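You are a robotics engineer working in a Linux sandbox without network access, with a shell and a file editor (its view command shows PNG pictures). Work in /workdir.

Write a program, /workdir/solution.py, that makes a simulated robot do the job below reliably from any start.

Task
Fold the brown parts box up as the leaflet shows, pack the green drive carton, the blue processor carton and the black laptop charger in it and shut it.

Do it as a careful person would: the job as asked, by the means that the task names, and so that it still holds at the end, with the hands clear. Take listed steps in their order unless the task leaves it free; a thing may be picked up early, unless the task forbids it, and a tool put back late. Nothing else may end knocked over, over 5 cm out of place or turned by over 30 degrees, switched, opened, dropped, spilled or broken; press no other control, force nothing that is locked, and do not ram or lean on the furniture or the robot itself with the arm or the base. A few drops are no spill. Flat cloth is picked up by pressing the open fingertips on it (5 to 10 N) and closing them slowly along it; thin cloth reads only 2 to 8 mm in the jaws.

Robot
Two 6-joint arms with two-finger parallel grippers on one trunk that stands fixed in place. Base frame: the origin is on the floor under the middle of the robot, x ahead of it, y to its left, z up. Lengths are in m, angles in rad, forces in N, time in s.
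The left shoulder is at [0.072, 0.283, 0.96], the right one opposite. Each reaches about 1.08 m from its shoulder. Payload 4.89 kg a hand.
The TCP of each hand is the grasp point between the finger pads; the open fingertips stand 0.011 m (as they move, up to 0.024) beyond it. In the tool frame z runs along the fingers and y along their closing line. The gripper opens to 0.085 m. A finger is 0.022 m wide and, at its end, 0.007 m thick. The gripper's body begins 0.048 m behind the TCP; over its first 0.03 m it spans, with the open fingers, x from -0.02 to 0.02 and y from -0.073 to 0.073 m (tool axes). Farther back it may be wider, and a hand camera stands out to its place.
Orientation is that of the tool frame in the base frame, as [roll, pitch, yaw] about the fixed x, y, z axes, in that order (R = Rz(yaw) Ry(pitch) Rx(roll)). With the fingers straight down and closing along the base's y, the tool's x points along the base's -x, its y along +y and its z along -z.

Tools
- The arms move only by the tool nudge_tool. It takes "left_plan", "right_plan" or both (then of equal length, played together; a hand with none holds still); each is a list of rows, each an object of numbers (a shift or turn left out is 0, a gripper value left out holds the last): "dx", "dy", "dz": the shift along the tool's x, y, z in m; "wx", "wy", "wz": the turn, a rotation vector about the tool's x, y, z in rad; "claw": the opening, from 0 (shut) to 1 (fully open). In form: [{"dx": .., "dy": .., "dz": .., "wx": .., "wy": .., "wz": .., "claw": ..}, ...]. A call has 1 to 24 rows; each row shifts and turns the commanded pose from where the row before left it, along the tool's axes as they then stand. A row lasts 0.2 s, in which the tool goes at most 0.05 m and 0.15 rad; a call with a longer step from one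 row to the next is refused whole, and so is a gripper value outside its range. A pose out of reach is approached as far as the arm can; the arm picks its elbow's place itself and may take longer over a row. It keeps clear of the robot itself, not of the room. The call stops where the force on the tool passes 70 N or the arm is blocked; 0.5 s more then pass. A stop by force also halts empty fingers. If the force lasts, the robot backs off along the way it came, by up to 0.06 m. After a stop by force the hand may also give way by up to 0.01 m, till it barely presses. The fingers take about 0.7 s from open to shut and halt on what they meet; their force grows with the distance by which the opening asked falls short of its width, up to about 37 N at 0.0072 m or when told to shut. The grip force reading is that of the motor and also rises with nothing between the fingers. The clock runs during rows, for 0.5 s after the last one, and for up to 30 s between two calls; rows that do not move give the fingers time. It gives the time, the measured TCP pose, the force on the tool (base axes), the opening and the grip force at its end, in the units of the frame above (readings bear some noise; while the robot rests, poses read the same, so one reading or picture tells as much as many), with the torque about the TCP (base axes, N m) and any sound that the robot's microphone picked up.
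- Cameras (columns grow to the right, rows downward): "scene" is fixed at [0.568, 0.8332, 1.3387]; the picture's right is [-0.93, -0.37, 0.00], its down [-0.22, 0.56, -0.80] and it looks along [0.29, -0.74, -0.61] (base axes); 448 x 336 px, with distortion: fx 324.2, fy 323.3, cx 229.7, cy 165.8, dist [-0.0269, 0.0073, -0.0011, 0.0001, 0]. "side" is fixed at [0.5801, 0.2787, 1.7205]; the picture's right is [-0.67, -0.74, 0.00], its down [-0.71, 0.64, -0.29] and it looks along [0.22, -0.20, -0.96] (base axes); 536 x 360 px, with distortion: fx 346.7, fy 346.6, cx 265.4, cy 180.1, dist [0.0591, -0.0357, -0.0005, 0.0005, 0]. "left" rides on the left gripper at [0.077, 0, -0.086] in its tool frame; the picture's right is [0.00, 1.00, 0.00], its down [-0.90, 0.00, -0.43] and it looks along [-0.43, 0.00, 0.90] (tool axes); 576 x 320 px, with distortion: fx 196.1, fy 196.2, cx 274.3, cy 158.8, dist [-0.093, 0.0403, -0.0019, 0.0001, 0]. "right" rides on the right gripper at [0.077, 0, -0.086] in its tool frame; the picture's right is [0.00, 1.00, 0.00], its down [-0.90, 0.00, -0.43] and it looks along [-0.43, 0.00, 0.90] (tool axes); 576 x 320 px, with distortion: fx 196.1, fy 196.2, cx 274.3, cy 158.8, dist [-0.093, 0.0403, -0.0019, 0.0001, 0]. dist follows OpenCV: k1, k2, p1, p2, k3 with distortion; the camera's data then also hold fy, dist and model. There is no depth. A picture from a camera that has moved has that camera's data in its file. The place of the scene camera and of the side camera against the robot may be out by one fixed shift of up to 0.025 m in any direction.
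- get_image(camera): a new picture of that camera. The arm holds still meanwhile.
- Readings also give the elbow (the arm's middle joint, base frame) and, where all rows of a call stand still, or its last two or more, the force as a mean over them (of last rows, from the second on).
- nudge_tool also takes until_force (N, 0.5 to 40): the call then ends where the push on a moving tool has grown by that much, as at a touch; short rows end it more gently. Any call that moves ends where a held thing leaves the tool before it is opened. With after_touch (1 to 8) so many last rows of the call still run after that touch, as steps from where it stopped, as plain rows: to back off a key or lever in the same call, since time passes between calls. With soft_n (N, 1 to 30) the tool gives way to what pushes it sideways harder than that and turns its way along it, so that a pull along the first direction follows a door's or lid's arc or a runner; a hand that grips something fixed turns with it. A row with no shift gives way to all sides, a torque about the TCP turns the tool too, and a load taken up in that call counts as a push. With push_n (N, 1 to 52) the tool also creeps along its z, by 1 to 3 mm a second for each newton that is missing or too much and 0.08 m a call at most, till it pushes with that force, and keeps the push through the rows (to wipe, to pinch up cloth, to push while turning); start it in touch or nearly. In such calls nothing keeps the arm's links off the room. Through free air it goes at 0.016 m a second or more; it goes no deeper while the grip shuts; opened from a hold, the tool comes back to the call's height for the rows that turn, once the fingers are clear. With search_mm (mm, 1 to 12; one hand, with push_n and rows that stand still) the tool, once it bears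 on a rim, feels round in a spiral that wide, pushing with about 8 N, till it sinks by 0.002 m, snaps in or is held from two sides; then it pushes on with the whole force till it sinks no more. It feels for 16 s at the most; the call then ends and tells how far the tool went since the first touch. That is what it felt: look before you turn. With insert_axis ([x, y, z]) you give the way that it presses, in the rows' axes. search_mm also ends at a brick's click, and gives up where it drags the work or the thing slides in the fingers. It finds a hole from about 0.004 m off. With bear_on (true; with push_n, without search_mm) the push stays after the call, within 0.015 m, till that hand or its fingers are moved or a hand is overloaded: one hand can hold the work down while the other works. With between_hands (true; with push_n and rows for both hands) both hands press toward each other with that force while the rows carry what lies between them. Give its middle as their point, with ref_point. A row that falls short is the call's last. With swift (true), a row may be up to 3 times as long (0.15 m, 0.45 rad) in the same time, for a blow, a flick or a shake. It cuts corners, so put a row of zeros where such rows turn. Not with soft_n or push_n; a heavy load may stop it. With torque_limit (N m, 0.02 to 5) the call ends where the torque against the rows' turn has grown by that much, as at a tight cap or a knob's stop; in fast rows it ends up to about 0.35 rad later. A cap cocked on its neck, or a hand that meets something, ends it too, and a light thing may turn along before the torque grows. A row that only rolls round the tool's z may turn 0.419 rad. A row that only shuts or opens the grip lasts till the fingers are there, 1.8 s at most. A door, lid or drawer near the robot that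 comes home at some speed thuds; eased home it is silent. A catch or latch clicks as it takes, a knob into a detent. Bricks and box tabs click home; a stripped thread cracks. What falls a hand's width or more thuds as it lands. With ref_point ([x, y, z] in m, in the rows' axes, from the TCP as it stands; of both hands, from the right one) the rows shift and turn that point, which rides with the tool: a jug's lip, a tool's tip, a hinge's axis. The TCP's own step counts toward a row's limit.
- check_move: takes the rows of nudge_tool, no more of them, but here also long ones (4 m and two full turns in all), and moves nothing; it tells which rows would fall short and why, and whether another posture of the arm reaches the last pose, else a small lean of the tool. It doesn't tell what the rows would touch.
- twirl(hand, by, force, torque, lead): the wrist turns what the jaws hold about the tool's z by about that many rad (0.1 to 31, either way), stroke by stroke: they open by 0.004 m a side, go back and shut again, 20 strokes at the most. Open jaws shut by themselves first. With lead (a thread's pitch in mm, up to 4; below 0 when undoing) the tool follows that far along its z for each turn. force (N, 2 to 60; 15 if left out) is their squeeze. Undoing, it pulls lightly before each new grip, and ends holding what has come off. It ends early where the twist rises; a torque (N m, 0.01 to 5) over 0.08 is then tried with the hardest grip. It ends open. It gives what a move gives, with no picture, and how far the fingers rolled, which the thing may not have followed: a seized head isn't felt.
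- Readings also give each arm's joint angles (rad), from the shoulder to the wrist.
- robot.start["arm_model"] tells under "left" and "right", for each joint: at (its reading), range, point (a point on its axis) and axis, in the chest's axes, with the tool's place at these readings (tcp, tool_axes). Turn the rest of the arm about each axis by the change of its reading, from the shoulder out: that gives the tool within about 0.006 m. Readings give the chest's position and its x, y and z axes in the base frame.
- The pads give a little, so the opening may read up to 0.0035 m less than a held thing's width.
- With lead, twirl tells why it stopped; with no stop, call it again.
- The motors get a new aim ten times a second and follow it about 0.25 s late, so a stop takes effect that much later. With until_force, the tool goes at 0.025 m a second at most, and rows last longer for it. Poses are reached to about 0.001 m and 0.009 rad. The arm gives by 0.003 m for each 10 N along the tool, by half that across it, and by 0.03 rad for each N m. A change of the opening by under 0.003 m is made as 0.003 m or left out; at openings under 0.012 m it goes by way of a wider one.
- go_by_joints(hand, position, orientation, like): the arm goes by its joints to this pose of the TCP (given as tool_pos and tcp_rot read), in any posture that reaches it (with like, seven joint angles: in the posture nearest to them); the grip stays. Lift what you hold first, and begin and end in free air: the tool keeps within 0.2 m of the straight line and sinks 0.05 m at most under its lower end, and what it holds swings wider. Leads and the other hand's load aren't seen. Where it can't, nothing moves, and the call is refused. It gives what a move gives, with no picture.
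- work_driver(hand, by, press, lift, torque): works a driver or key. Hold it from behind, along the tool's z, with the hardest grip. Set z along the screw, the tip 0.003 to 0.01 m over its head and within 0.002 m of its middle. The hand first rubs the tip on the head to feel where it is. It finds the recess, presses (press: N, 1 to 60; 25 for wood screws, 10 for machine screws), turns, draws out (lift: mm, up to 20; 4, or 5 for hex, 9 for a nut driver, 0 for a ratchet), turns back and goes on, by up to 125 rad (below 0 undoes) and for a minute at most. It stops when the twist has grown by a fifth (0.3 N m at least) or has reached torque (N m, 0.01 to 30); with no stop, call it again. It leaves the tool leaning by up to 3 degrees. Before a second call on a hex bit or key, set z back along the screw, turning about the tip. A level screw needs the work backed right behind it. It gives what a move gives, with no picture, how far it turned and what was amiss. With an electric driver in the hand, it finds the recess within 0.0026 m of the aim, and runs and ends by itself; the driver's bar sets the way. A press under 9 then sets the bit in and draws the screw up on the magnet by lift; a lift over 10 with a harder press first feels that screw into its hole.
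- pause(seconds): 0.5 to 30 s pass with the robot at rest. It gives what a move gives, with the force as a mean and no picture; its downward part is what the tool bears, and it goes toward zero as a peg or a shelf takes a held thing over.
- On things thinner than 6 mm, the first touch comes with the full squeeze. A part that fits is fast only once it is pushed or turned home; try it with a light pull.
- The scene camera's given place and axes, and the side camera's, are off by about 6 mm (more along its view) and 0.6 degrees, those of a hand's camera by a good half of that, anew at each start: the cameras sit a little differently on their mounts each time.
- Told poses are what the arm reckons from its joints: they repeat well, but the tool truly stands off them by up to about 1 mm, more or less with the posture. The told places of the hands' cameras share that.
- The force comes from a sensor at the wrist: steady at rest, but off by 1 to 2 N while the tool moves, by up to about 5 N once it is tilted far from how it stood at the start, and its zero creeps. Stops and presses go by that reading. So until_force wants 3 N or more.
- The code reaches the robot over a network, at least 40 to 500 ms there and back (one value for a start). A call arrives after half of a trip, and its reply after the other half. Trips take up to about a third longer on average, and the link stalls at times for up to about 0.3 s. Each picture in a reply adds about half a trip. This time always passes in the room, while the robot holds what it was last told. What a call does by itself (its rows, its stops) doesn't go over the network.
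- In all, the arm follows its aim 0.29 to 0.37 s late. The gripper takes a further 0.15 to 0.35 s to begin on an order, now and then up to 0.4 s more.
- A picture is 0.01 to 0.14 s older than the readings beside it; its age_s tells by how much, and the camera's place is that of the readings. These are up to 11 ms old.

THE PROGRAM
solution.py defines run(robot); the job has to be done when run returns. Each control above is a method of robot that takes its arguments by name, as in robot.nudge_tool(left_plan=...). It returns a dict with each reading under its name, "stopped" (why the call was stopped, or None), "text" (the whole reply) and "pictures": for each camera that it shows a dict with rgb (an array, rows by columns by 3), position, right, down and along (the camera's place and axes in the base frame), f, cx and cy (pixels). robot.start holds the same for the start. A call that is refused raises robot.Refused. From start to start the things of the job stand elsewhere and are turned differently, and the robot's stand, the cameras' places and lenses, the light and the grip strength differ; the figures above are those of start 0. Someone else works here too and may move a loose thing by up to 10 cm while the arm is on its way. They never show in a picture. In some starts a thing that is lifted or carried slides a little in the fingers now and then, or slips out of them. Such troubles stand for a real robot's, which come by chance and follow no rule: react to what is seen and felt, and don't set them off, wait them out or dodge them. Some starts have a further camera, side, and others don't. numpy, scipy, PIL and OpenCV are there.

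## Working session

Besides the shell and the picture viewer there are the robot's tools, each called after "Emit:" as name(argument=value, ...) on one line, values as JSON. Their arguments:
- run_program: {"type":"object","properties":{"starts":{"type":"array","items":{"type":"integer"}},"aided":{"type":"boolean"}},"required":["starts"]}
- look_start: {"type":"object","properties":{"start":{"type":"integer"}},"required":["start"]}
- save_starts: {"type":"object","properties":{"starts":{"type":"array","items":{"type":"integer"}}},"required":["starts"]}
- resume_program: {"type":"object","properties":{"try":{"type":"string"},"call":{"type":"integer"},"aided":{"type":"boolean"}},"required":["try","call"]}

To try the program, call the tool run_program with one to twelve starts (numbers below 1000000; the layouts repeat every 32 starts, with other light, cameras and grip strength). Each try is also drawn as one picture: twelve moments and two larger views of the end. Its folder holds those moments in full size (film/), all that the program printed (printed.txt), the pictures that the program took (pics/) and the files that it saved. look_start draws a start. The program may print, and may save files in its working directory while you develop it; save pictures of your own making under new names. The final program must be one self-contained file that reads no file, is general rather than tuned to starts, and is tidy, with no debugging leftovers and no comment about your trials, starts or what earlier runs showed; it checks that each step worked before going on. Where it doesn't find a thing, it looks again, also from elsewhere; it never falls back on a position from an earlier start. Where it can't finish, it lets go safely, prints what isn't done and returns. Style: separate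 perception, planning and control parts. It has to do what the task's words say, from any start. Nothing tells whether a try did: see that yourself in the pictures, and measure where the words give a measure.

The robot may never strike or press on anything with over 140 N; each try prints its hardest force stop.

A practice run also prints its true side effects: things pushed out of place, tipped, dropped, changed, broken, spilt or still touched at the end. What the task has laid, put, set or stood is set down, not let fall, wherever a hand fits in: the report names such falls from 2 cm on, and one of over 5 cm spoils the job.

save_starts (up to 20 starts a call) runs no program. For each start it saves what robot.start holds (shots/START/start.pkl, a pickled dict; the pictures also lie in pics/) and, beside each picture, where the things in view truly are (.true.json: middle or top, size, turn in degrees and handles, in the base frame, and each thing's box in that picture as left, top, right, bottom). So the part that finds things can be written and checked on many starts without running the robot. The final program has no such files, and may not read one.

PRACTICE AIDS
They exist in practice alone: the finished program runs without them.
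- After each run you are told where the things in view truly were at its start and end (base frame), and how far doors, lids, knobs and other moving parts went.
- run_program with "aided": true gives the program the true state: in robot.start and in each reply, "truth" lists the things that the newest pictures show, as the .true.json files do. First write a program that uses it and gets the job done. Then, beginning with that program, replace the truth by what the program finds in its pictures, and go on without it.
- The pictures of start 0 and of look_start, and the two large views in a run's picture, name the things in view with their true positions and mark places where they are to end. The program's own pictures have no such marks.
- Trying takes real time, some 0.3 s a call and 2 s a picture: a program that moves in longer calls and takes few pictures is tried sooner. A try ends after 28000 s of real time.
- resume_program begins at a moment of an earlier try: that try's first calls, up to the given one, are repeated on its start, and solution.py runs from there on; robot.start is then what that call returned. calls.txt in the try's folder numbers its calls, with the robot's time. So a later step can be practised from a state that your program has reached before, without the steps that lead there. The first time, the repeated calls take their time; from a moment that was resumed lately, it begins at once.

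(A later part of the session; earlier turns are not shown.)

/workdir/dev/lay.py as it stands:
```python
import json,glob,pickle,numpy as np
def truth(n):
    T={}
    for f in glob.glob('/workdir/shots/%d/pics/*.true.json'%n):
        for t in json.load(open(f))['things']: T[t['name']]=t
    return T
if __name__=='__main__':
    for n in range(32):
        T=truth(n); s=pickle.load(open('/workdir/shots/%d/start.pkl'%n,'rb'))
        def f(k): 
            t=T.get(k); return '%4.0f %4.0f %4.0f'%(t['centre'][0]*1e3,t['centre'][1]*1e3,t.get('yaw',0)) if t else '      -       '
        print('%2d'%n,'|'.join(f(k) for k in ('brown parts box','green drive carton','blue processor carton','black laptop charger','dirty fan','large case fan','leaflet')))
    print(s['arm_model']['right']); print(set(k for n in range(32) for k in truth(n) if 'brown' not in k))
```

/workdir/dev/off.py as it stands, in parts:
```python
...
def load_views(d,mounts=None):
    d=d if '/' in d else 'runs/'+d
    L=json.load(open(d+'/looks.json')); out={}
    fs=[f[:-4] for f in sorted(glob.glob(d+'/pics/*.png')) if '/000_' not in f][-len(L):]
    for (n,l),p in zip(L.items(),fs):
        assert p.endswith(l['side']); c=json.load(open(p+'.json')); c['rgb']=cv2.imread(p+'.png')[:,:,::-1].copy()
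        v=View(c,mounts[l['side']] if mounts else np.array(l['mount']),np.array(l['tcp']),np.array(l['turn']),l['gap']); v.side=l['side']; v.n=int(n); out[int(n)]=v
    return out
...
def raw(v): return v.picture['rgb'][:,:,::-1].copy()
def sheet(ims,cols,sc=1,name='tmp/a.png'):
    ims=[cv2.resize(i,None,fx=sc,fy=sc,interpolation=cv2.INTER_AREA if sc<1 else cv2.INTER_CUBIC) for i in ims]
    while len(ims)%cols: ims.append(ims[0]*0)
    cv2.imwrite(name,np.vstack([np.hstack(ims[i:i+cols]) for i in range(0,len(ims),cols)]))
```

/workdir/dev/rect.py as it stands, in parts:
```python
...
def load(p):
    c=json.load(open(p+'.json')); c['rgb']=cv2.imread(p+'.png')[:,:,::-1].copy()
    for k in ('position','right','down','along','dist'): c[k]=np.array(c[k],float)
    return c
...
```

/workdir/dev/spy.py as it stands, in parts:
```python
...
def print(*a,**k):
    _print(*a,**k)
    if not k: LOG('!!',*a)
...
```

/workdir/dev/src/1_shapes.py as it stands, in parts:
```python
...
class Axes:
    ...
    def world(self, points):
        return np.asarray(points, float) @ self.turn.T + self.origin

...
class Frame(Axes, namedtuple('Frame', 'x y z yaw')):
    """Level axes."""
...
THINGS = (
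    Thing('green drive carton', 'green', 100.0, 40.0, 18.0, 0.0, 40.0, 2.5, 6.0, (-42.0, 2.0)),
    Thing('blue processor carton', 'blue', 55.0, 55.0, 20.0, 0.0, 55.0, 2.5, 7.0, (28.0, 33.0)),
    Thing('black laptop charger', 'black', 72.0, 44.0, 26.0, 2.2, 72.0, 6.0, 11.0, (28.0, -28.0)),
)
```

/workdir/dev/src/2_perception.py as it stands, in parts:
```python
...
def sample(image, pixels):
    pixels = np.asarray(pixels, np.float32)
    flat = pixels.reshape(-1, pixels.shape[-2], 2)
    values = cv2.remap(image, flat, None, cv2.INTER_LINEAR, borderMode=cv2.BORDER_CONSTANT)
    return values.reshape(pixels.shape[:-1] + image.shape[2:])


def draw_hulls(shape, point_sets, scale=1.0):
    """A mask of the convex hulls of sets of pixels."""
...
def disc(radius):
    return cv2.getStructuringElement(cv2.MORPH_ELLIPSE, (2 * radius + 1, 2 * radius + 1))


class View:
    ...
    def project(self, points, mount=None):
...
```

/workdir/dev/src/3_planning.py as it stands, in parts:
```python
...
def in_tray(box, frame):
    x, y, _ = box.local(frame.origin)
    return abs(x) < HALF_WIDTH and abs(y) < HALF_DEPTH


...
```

View /workdir/runs/042_start7/film.png

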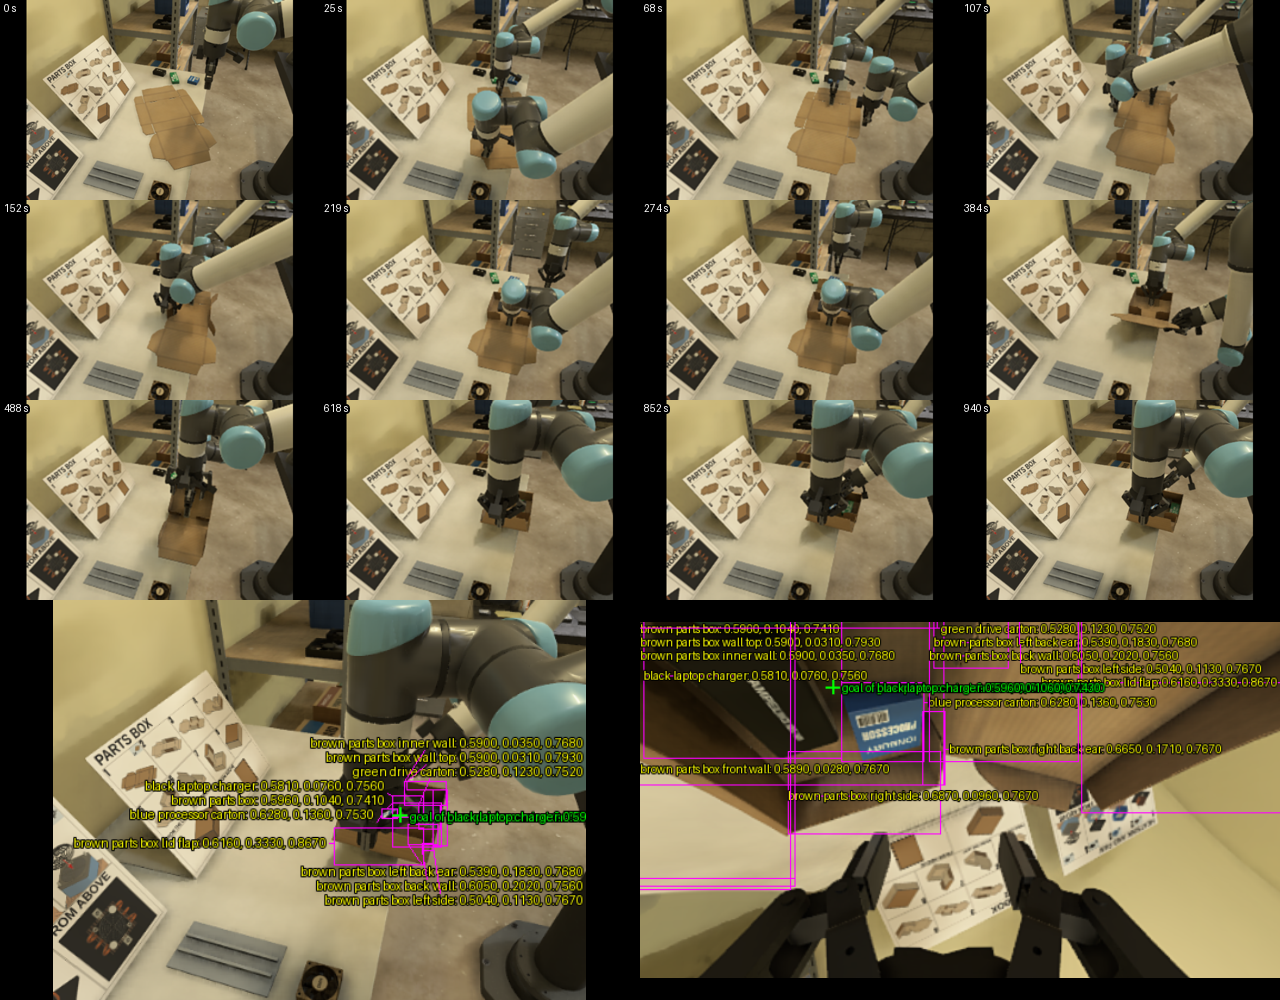

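```bash
cd /workdir && cat dev/v.py; cat dev/off.py; python3 dev/v.py 042_start7 319 321 323 325 331 333 335 337
```

```text
exec(open('dev/off.py').read())
V=load_views(sys.argv[1]); ims=[]
for n in sys.argv[2:]:
    v=V[int(n)]; a=raw(v); cv2.putText(a,n,(4,16),0,.55,(0,0,255),2); ims+=[a,classes(v)]
sheet(ims,4 if len(ims)>6 else 2,0.75 if len(ims)>6 else 1)
import sys,json,glob,time; sys.path.insert(0,'/workdir/dev')
from lay import truth
exec(''.join(open(f).read() for f in sorted(glob.glob('/workdir/dev/src/*.py'))))
np.set_printoptions(precision=1,suppress=True,linewidth=200)
def load_views(d,mounts=None):
    d=d if '/' in d else 'runs/'+d
    L=json.load(open(d+'/looks.json')); out={}
    fs=[f[:-4] for f in sorted(glob.glob(d+'/pics/*.png')) if '/000_' not in f][-len(L):]
    for (n,l),p in zip(L.items(),fs):
        assert p.endswith(l['side']); c=json.load(open(p+'.json')); c['rgb']=cv2.imread(p+'.png')[:,:,::-1].copy()
        v=View(c,mounts[l['side']] if mounts else np.array(l['mount']),np.array(l['tcp']),np.array(l['turn']),l['gap']); v.side=l['side']; v.n=int(n); out[int(n)]=v
    return out
def classes(v):
    im=np.zeros(v.shape+(3,),np.uint8)+60
    for k,c in dict(bench=(255,255,255),card=(40,120,200),green=(0,255,0),blue=(255,0,0)).items(): im[v.colours[k]]=c
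    im[v.free<.5]=(90,0,90); return im
def raw(v): return v.picture['rgb'][:,:,::-1].copy()
def sheet(ims,cols,sc=1,name='tmp/a.png'):
    ims=[cv2.resize(i,None,fx=sc,fy=sc,interpolation=cv2.INTER_AREA if sc<1 else cv2.INTER_CUBIC) for i in ims]
    while len(ims)%cols: ims.append(ims[0]*0)
    cv2.imwrite(name,np.vstack([np.hstack(ims[i:i+cols]) for i in range(0,len(ims),cols)]))
```

```bash
cd /workdir && cat > tmp/s1.py <<'E'
exec(open('dev/off.py').read())
V=load_views(sys.argv[1]); ims=[]
for n in sys.argv[2:]:
    v=V[int(n)]; a=raw(v); a=np.uint8(255*(a/255.)**0.6); cv2.putText(a,n,(4,16),0,.55,(0,0,255),2); ims+=[a]
sheet(ims,2,1.1)
E
python3 tmp/s1.py 042_start7 319 321 323 325 331 333 335 337
```

```text
(no output)
```

View /workdir/tmp/a.png

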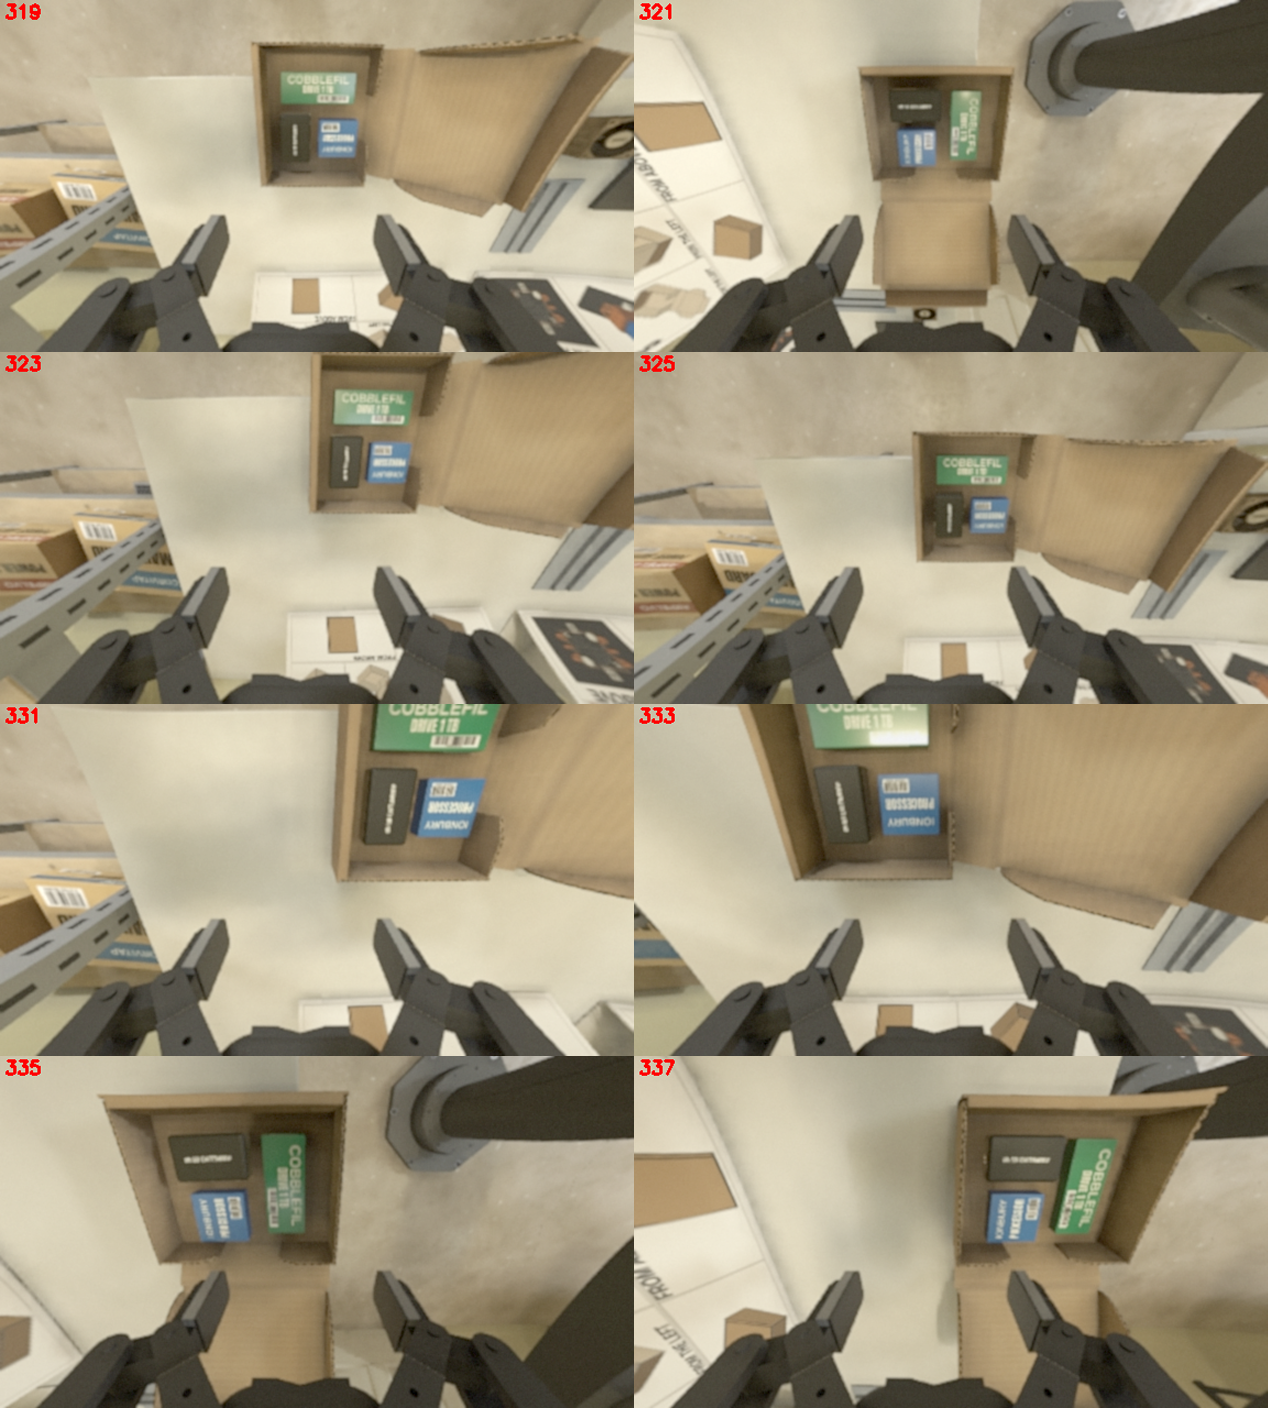

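```bash
cd /workdir && grep -h -A3 "set_down.*g79\|set_down.*g8" runs/040*/log.txt runs/037*/log.txt | grep "find black" | cut -c1-100; cat > tmp/s2.py <<'E'
exec(open('dev/off.py').read())
T=THINGS[2]
for d in sorted(glob.glob('runs/037*')+glob.glob('runs/040*')+glob.glob('runs/042*')):
    L=json.load(open(d+'/looks.json'))
    try: V=load_views(d)
    except Exception as e: print(d,e); continue
    k=0
    for n,l in L.items():
        if 'truth' not in l or 'black' not in l['truth'] or not l['box'] or l['side']!='right': continue
        c=l['truth']['black']; box=Frame(*l['box']); f=Frame(c[0]*1e3,c[1]*1e3,c[2]*1e3,c[3])
        if not in_tray(box,f) or c[2]>0.76: continue
        v=V[int(n)]
        ins=draw_hulls(v.shape,[v.project(f.world(T.block))]); 
        core=cv2.erode(ins,disc(2))>0; rim=(cv2.dilate(ins,disc(8))-cv2.dilate(ins,disc(2)))>0
        rim&=~(cv2.dilate(np.uint8(v.colours['green']|v.colours['blue']),disc(2))>0)
        r,g,b=np.moveaxis(np.log(cv2.GaussianBlur(v.rgb,(0,0),0.7)),-1,0)
        core&=v.bright<np.percentile(v.bright[core],70) if core.sum() else core
        if core.sum()<20: continue
        P=lambda a,m:V_(np.percentile(a[m],[10,50,90]))
        V_=lambda x:' '.join('%5.2f'%a for a in x)
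        print(d[5:],n,'| red',P(r,core),'|',P(r,rim),'| warm',P(r-b,core),'|',P(r-b,rim))
        k+=1
        if k>=3: break
E
python3 tmp/s2.py
```

```text
   find black q [-0.00 -0.00 0.11] NONE
   find black q [0.00 0.00 0.48] NONE
   find black q [0.01 0.06 0.51] NONE
   find black q [0.02 0.15 0.63] [0.3 0.5 -0.5]
   find black q [0.01 0.05 0.14] NONE
   find black q [0.00 0.00 0.15] NONE
   find black q [0.00 0.04 0.55] NONE
   find black q [0.00 0.02 0.29] NONE
   find black q [0.00 0.01 0.13] NONE
   find black q [0.16 0.29 0.51] NONE
   find black q [0.03 0.16 0.18] NONE
   find black q [0.01 0.15 0.59] NONE
   find black q [0.19 0.56 0.69] [0.9 -0.4 1.7]
037_start0 326 | red -1.82 -1.71 -1.64 | -1.61 -1.21 -0.90 | warm  0.09  0.14  0.27 |  0.17  0.25  0.37
037_start0 328 | red -2.00 -1.82 -1.69 | -2.14 -1.48 -0.97 | warm  0.08  0.14  0.28 |  0.23  0.39  0.70
037_start0 330 | red -1.60 -1.35 -1.22 | -1.08 -0.91 -0.66 | warm -0.06 -0.01  0.37 |  0.30  0.35  0.44
037_start22 314 | red -2.00 -1.89 -1.82 | -1.84 -1.30 -1.07 | warm  0.17  0.24  0.34 |  0.16  0.26  0.38
037_start22 316 | red -2.27 -2.12 -1.96 | -2.54 -1.66 -1.19 | warm  0.21  0.33  0.51 |  0.26  0.45  0.65
037_start22 318 | red -1.58 -1.38 -1.27 | -1.09 -0.96 -0.70 | warm -0.05  0.01  0.30 |  0.30  0.35  0.42
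037_start28 327 | red -1.95 -1.78 -1.61 | -1.62 -1.19 -0.89 | warm  0.10  0.20  0.34 |  0.20  0.29  0.38
037_start28 329 | red -2.11 -1.93 -1.66 | -2.17 -1.44 -0.96 | warm  0.09  0.18  0.30 |  0.24  0.41  0.75
037_start28 331 | red -1.55 -1.34 -1.23 | -1.08 -0.86 -0.66 | warm -0.05  0.02  0.30 |  0.32  0.38  0.45
037_start5 375 | red -1.94 -1.83 -1.77 | -1.84 -1.23 -0.96 | warm  0.17  0.26  0.38 |  0.19  0.27  0.41
037_start5 383 | red -2.24 -1.59 -1.49 | -0.96 -0.81 -0.65 | warm -0.03  0.03  0.66 |  0.30  0.39  0.51
037_start5 405 | red -1.27 -0.43 -0.34 | -0.83 -0.41 -0.27 | warm  0.36  0.46  0.68 |  0.41  0.47  0.49
040_start10 342 | red -2.01 -1.90 -1.82 | -1.92 -1.56 -1.29 | warm  0.28  0.38  0.51 |  0.18  0.38  0.60
040_start10 344 | red -2.05 -1.92 -1.81 | -2.29 -1.66 -1.33 | warm  0.20  0.32  0.47 |  0.27  0.42  0.75
040_start10 346 | red -1.67 -1.51 -1.41 | -1.19 -1.02 -0.75 | warm  0.05  0.14  0.42 |  0.35  0.42  0.52
040_start11 322 | red -1.95 -1.84 -1.77 | -1.72 -1.38 -1.12 | warm  0.19  0.25  0.34 |  0.19  0.29  0.43
040_start11 324 | red -1.98 -1.81 -1.71 | -2.06 -1.49 -1.07 | warm  0.07  0.15  0.33 |  0.26  0.32  0.68
040_start11 326 | red -1.67 -1.46 -1.36 | -1.18 -0.98 -0.78 | warm  0.01  0.06  0.35 |  0.36  0.41  0.48
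040_start13 314 | red -1.89 -1.81 -1.73 | -1.65 -1.30 -1.02 | warm  0.15  0.22  0.33 |  0.14  0.23  0.36
040_start13 316 | red -1.92 -1.71 -1.60 | -1.96 -1.34 -1.02 | warm -0.01  0.08  0.25 |  0.21  0.27  0.59
040_start13 318 | red -1.60 -1.37 -1.26 | -1.12 -0.93 -0.70 | warm -0.06 -0.01  0.29 |  0.32  0.35  0.40
040_start16 303 | red -1.87 -1.78 -1.72 | -1.61 -1.22 -0.98 | warm  0.20  0.27  0.38 |  0.16  0.28  0.41
040_start16 311 | red -2.25 -1.56 -1.47 | -0.96 -0.85 -0.65 | warm -0.06  0.00  0.74 |  0.30  0.39  0.48
040_start16 333 | red -1.25 -0.43 -0.36 | -0.94 -0.42 -0.29 | warm  0.36  0.44  0.63 |  0.41  0.47  0.50
040_start2 325 | red -1.90 -1.82 -1.73 | -1.80 -1.46 -1.14 | warm  0.23  0.30  0.37 |  0.20  0.32  0.48
040_start2 327 | red -1.85 -1.78 -1.71 | -2.35 -1.46 -1.16 | warm  0.10  0.18  0.28 |  0.23  0.36  0.76
040_start2 329 | red -1.58 -1.43 -1.33 | -1.12 -0.99 -0.76 | warm  0.04  0.10  0.33 |  0.38  0.44  0.52
040_start20 317 | red -1.90 -1.80 -1.73 | -1.66 -1.21 -1.01 | warm  0.18  0.25  0.33 |  0.21  0.29  0.41
040_start20 319 | red -1.94 -1.75 -1.58 | -2.08 -1.38 -1.10 | warm  0.03  0.11  0.25 |  0.26  0.32  0.57
040_start20 321 | red -1.58 -1.34 -1.22 | -1.10 -0.92 -0.71 | warm -0.03  0.01  0.28 |  0.33  0.37  0.44
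040_start4 322 | red -1.96 -1.82 -1.75 | -1.66 -1.31 -1.12 | warm  0.16  0.22  0.34 |  0.16  0.26  0.40
040_start4 324 | red -1.96 -1.79 -1.63 | -2.05 -1.40 -1.13 | warm  0.01  0.12  0.25 |  0.23  0.30  0.57
040_start4 326 | red -1.57 -1.38 -1.28 | -1.08 -0.93 -0.72 | warm -0.04  0.01  0.37 |  0.32  0.38  0.43
040_start6 303 | red -1.96 -1.80 -1.63 | -1.59 -1.15 -0.85 | warm  0.10  0.20  0.33 |  0.26  0.30  0.36
040_start6 305 | red -1.85 -1.65 -1.47 | -2.10 -1.27 -0.91 | warm -0.02  0.05  0.20 |  0.27  0.31  0.59
040_start6 308 | red -2.02 -1.91 -1.78 | -1.44 -1.14 -0.77 | warm  0.17  0.23  0.39 |  0.26  0.32  0.35
040_start8 321 | red -1.97 -1.85 -1.75 | -1.75 -1.43 -1.13 | warm  0.25  0.35  0.50 |  0.27  0.38  0.55
040_start8 323 | red -1.98 -1.80 -1.70 | -2.55 -1.56 -1.14 | warm  0.13  0.23  0.38 |  0.29  0.42  0.78
040_start8 325 | red -1.59 -1.43 -1.32 | -1.17 -1.01 -0.75 | warm  0.02  0.08  0.38 |  0.35  0.41  0.49
042_start7 319 | red -1.84 -1.76 -1.68 | -2.04 -1.54 -1.17 | warm  0.21  0.29  0.34 |  0.22  0.37  0.62
042_start7 321 | red -1.98 -1.89 -1.86 | -2.46 -1.65 -1.22 | warm  0.21  0.25  0.38 |  0.30  0.54  0.87
042_start7 323 | red -1.57 -1.47 -1.40 | -1.18 -1.01 -0.76 | warm  0.12  0.17  0.35 |  0.38  0.45  0.54
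```

```bash
cd /workdir && cat > tmp/s3.py <<'E'
exec(open('dev/off.py').read())
ims=[]
def crop(v,a,box):
    g=box.world(np.dstack([*np.meshgrid(np.arange(-110,110,1.),np.arange(95,-95,-1.)),np.full((190,220),26.)]))
    return sample(np.float32(a),v.project(g))
for d,ns in (('042_start7',(319,321,323,331,335)),('040_start10',(342,344,346)),('040_start8',(321,323)),('037_start22',(314,316))):
    V=load_views(d); L=json.load(open('runs/'+d+'/looks.json'))
    for n in ns:
        v=V[n]; box=Frame(*L[str(n)]['box'])
        r,g,b=np.moveaxis(np.log(cv2.GaussianBlur(v.rgb,(0,0),0.7)),-1,0)
        bright=(r+g+b)/3; warm=r-b; leafy=g-(r+b)/2
        ims.append(np.uint8(255*np.clip(crop(v,v.rgb[...,::-1],box),0,1)**0.6))
        for a in (bright+2.4, (warm+0.2)*1.5, r+2.2+1.5*abs(warm-.05)):
            ims.append(cv2.applyColorMap(np.uint8(np.clip(crop(v,a,box)/2,0,1)*255),cv2.COLORMAP_TURBO))
sheet(ims,8,0.85)
E
python3 tmp/s3.py
```

```text
(no output)
```

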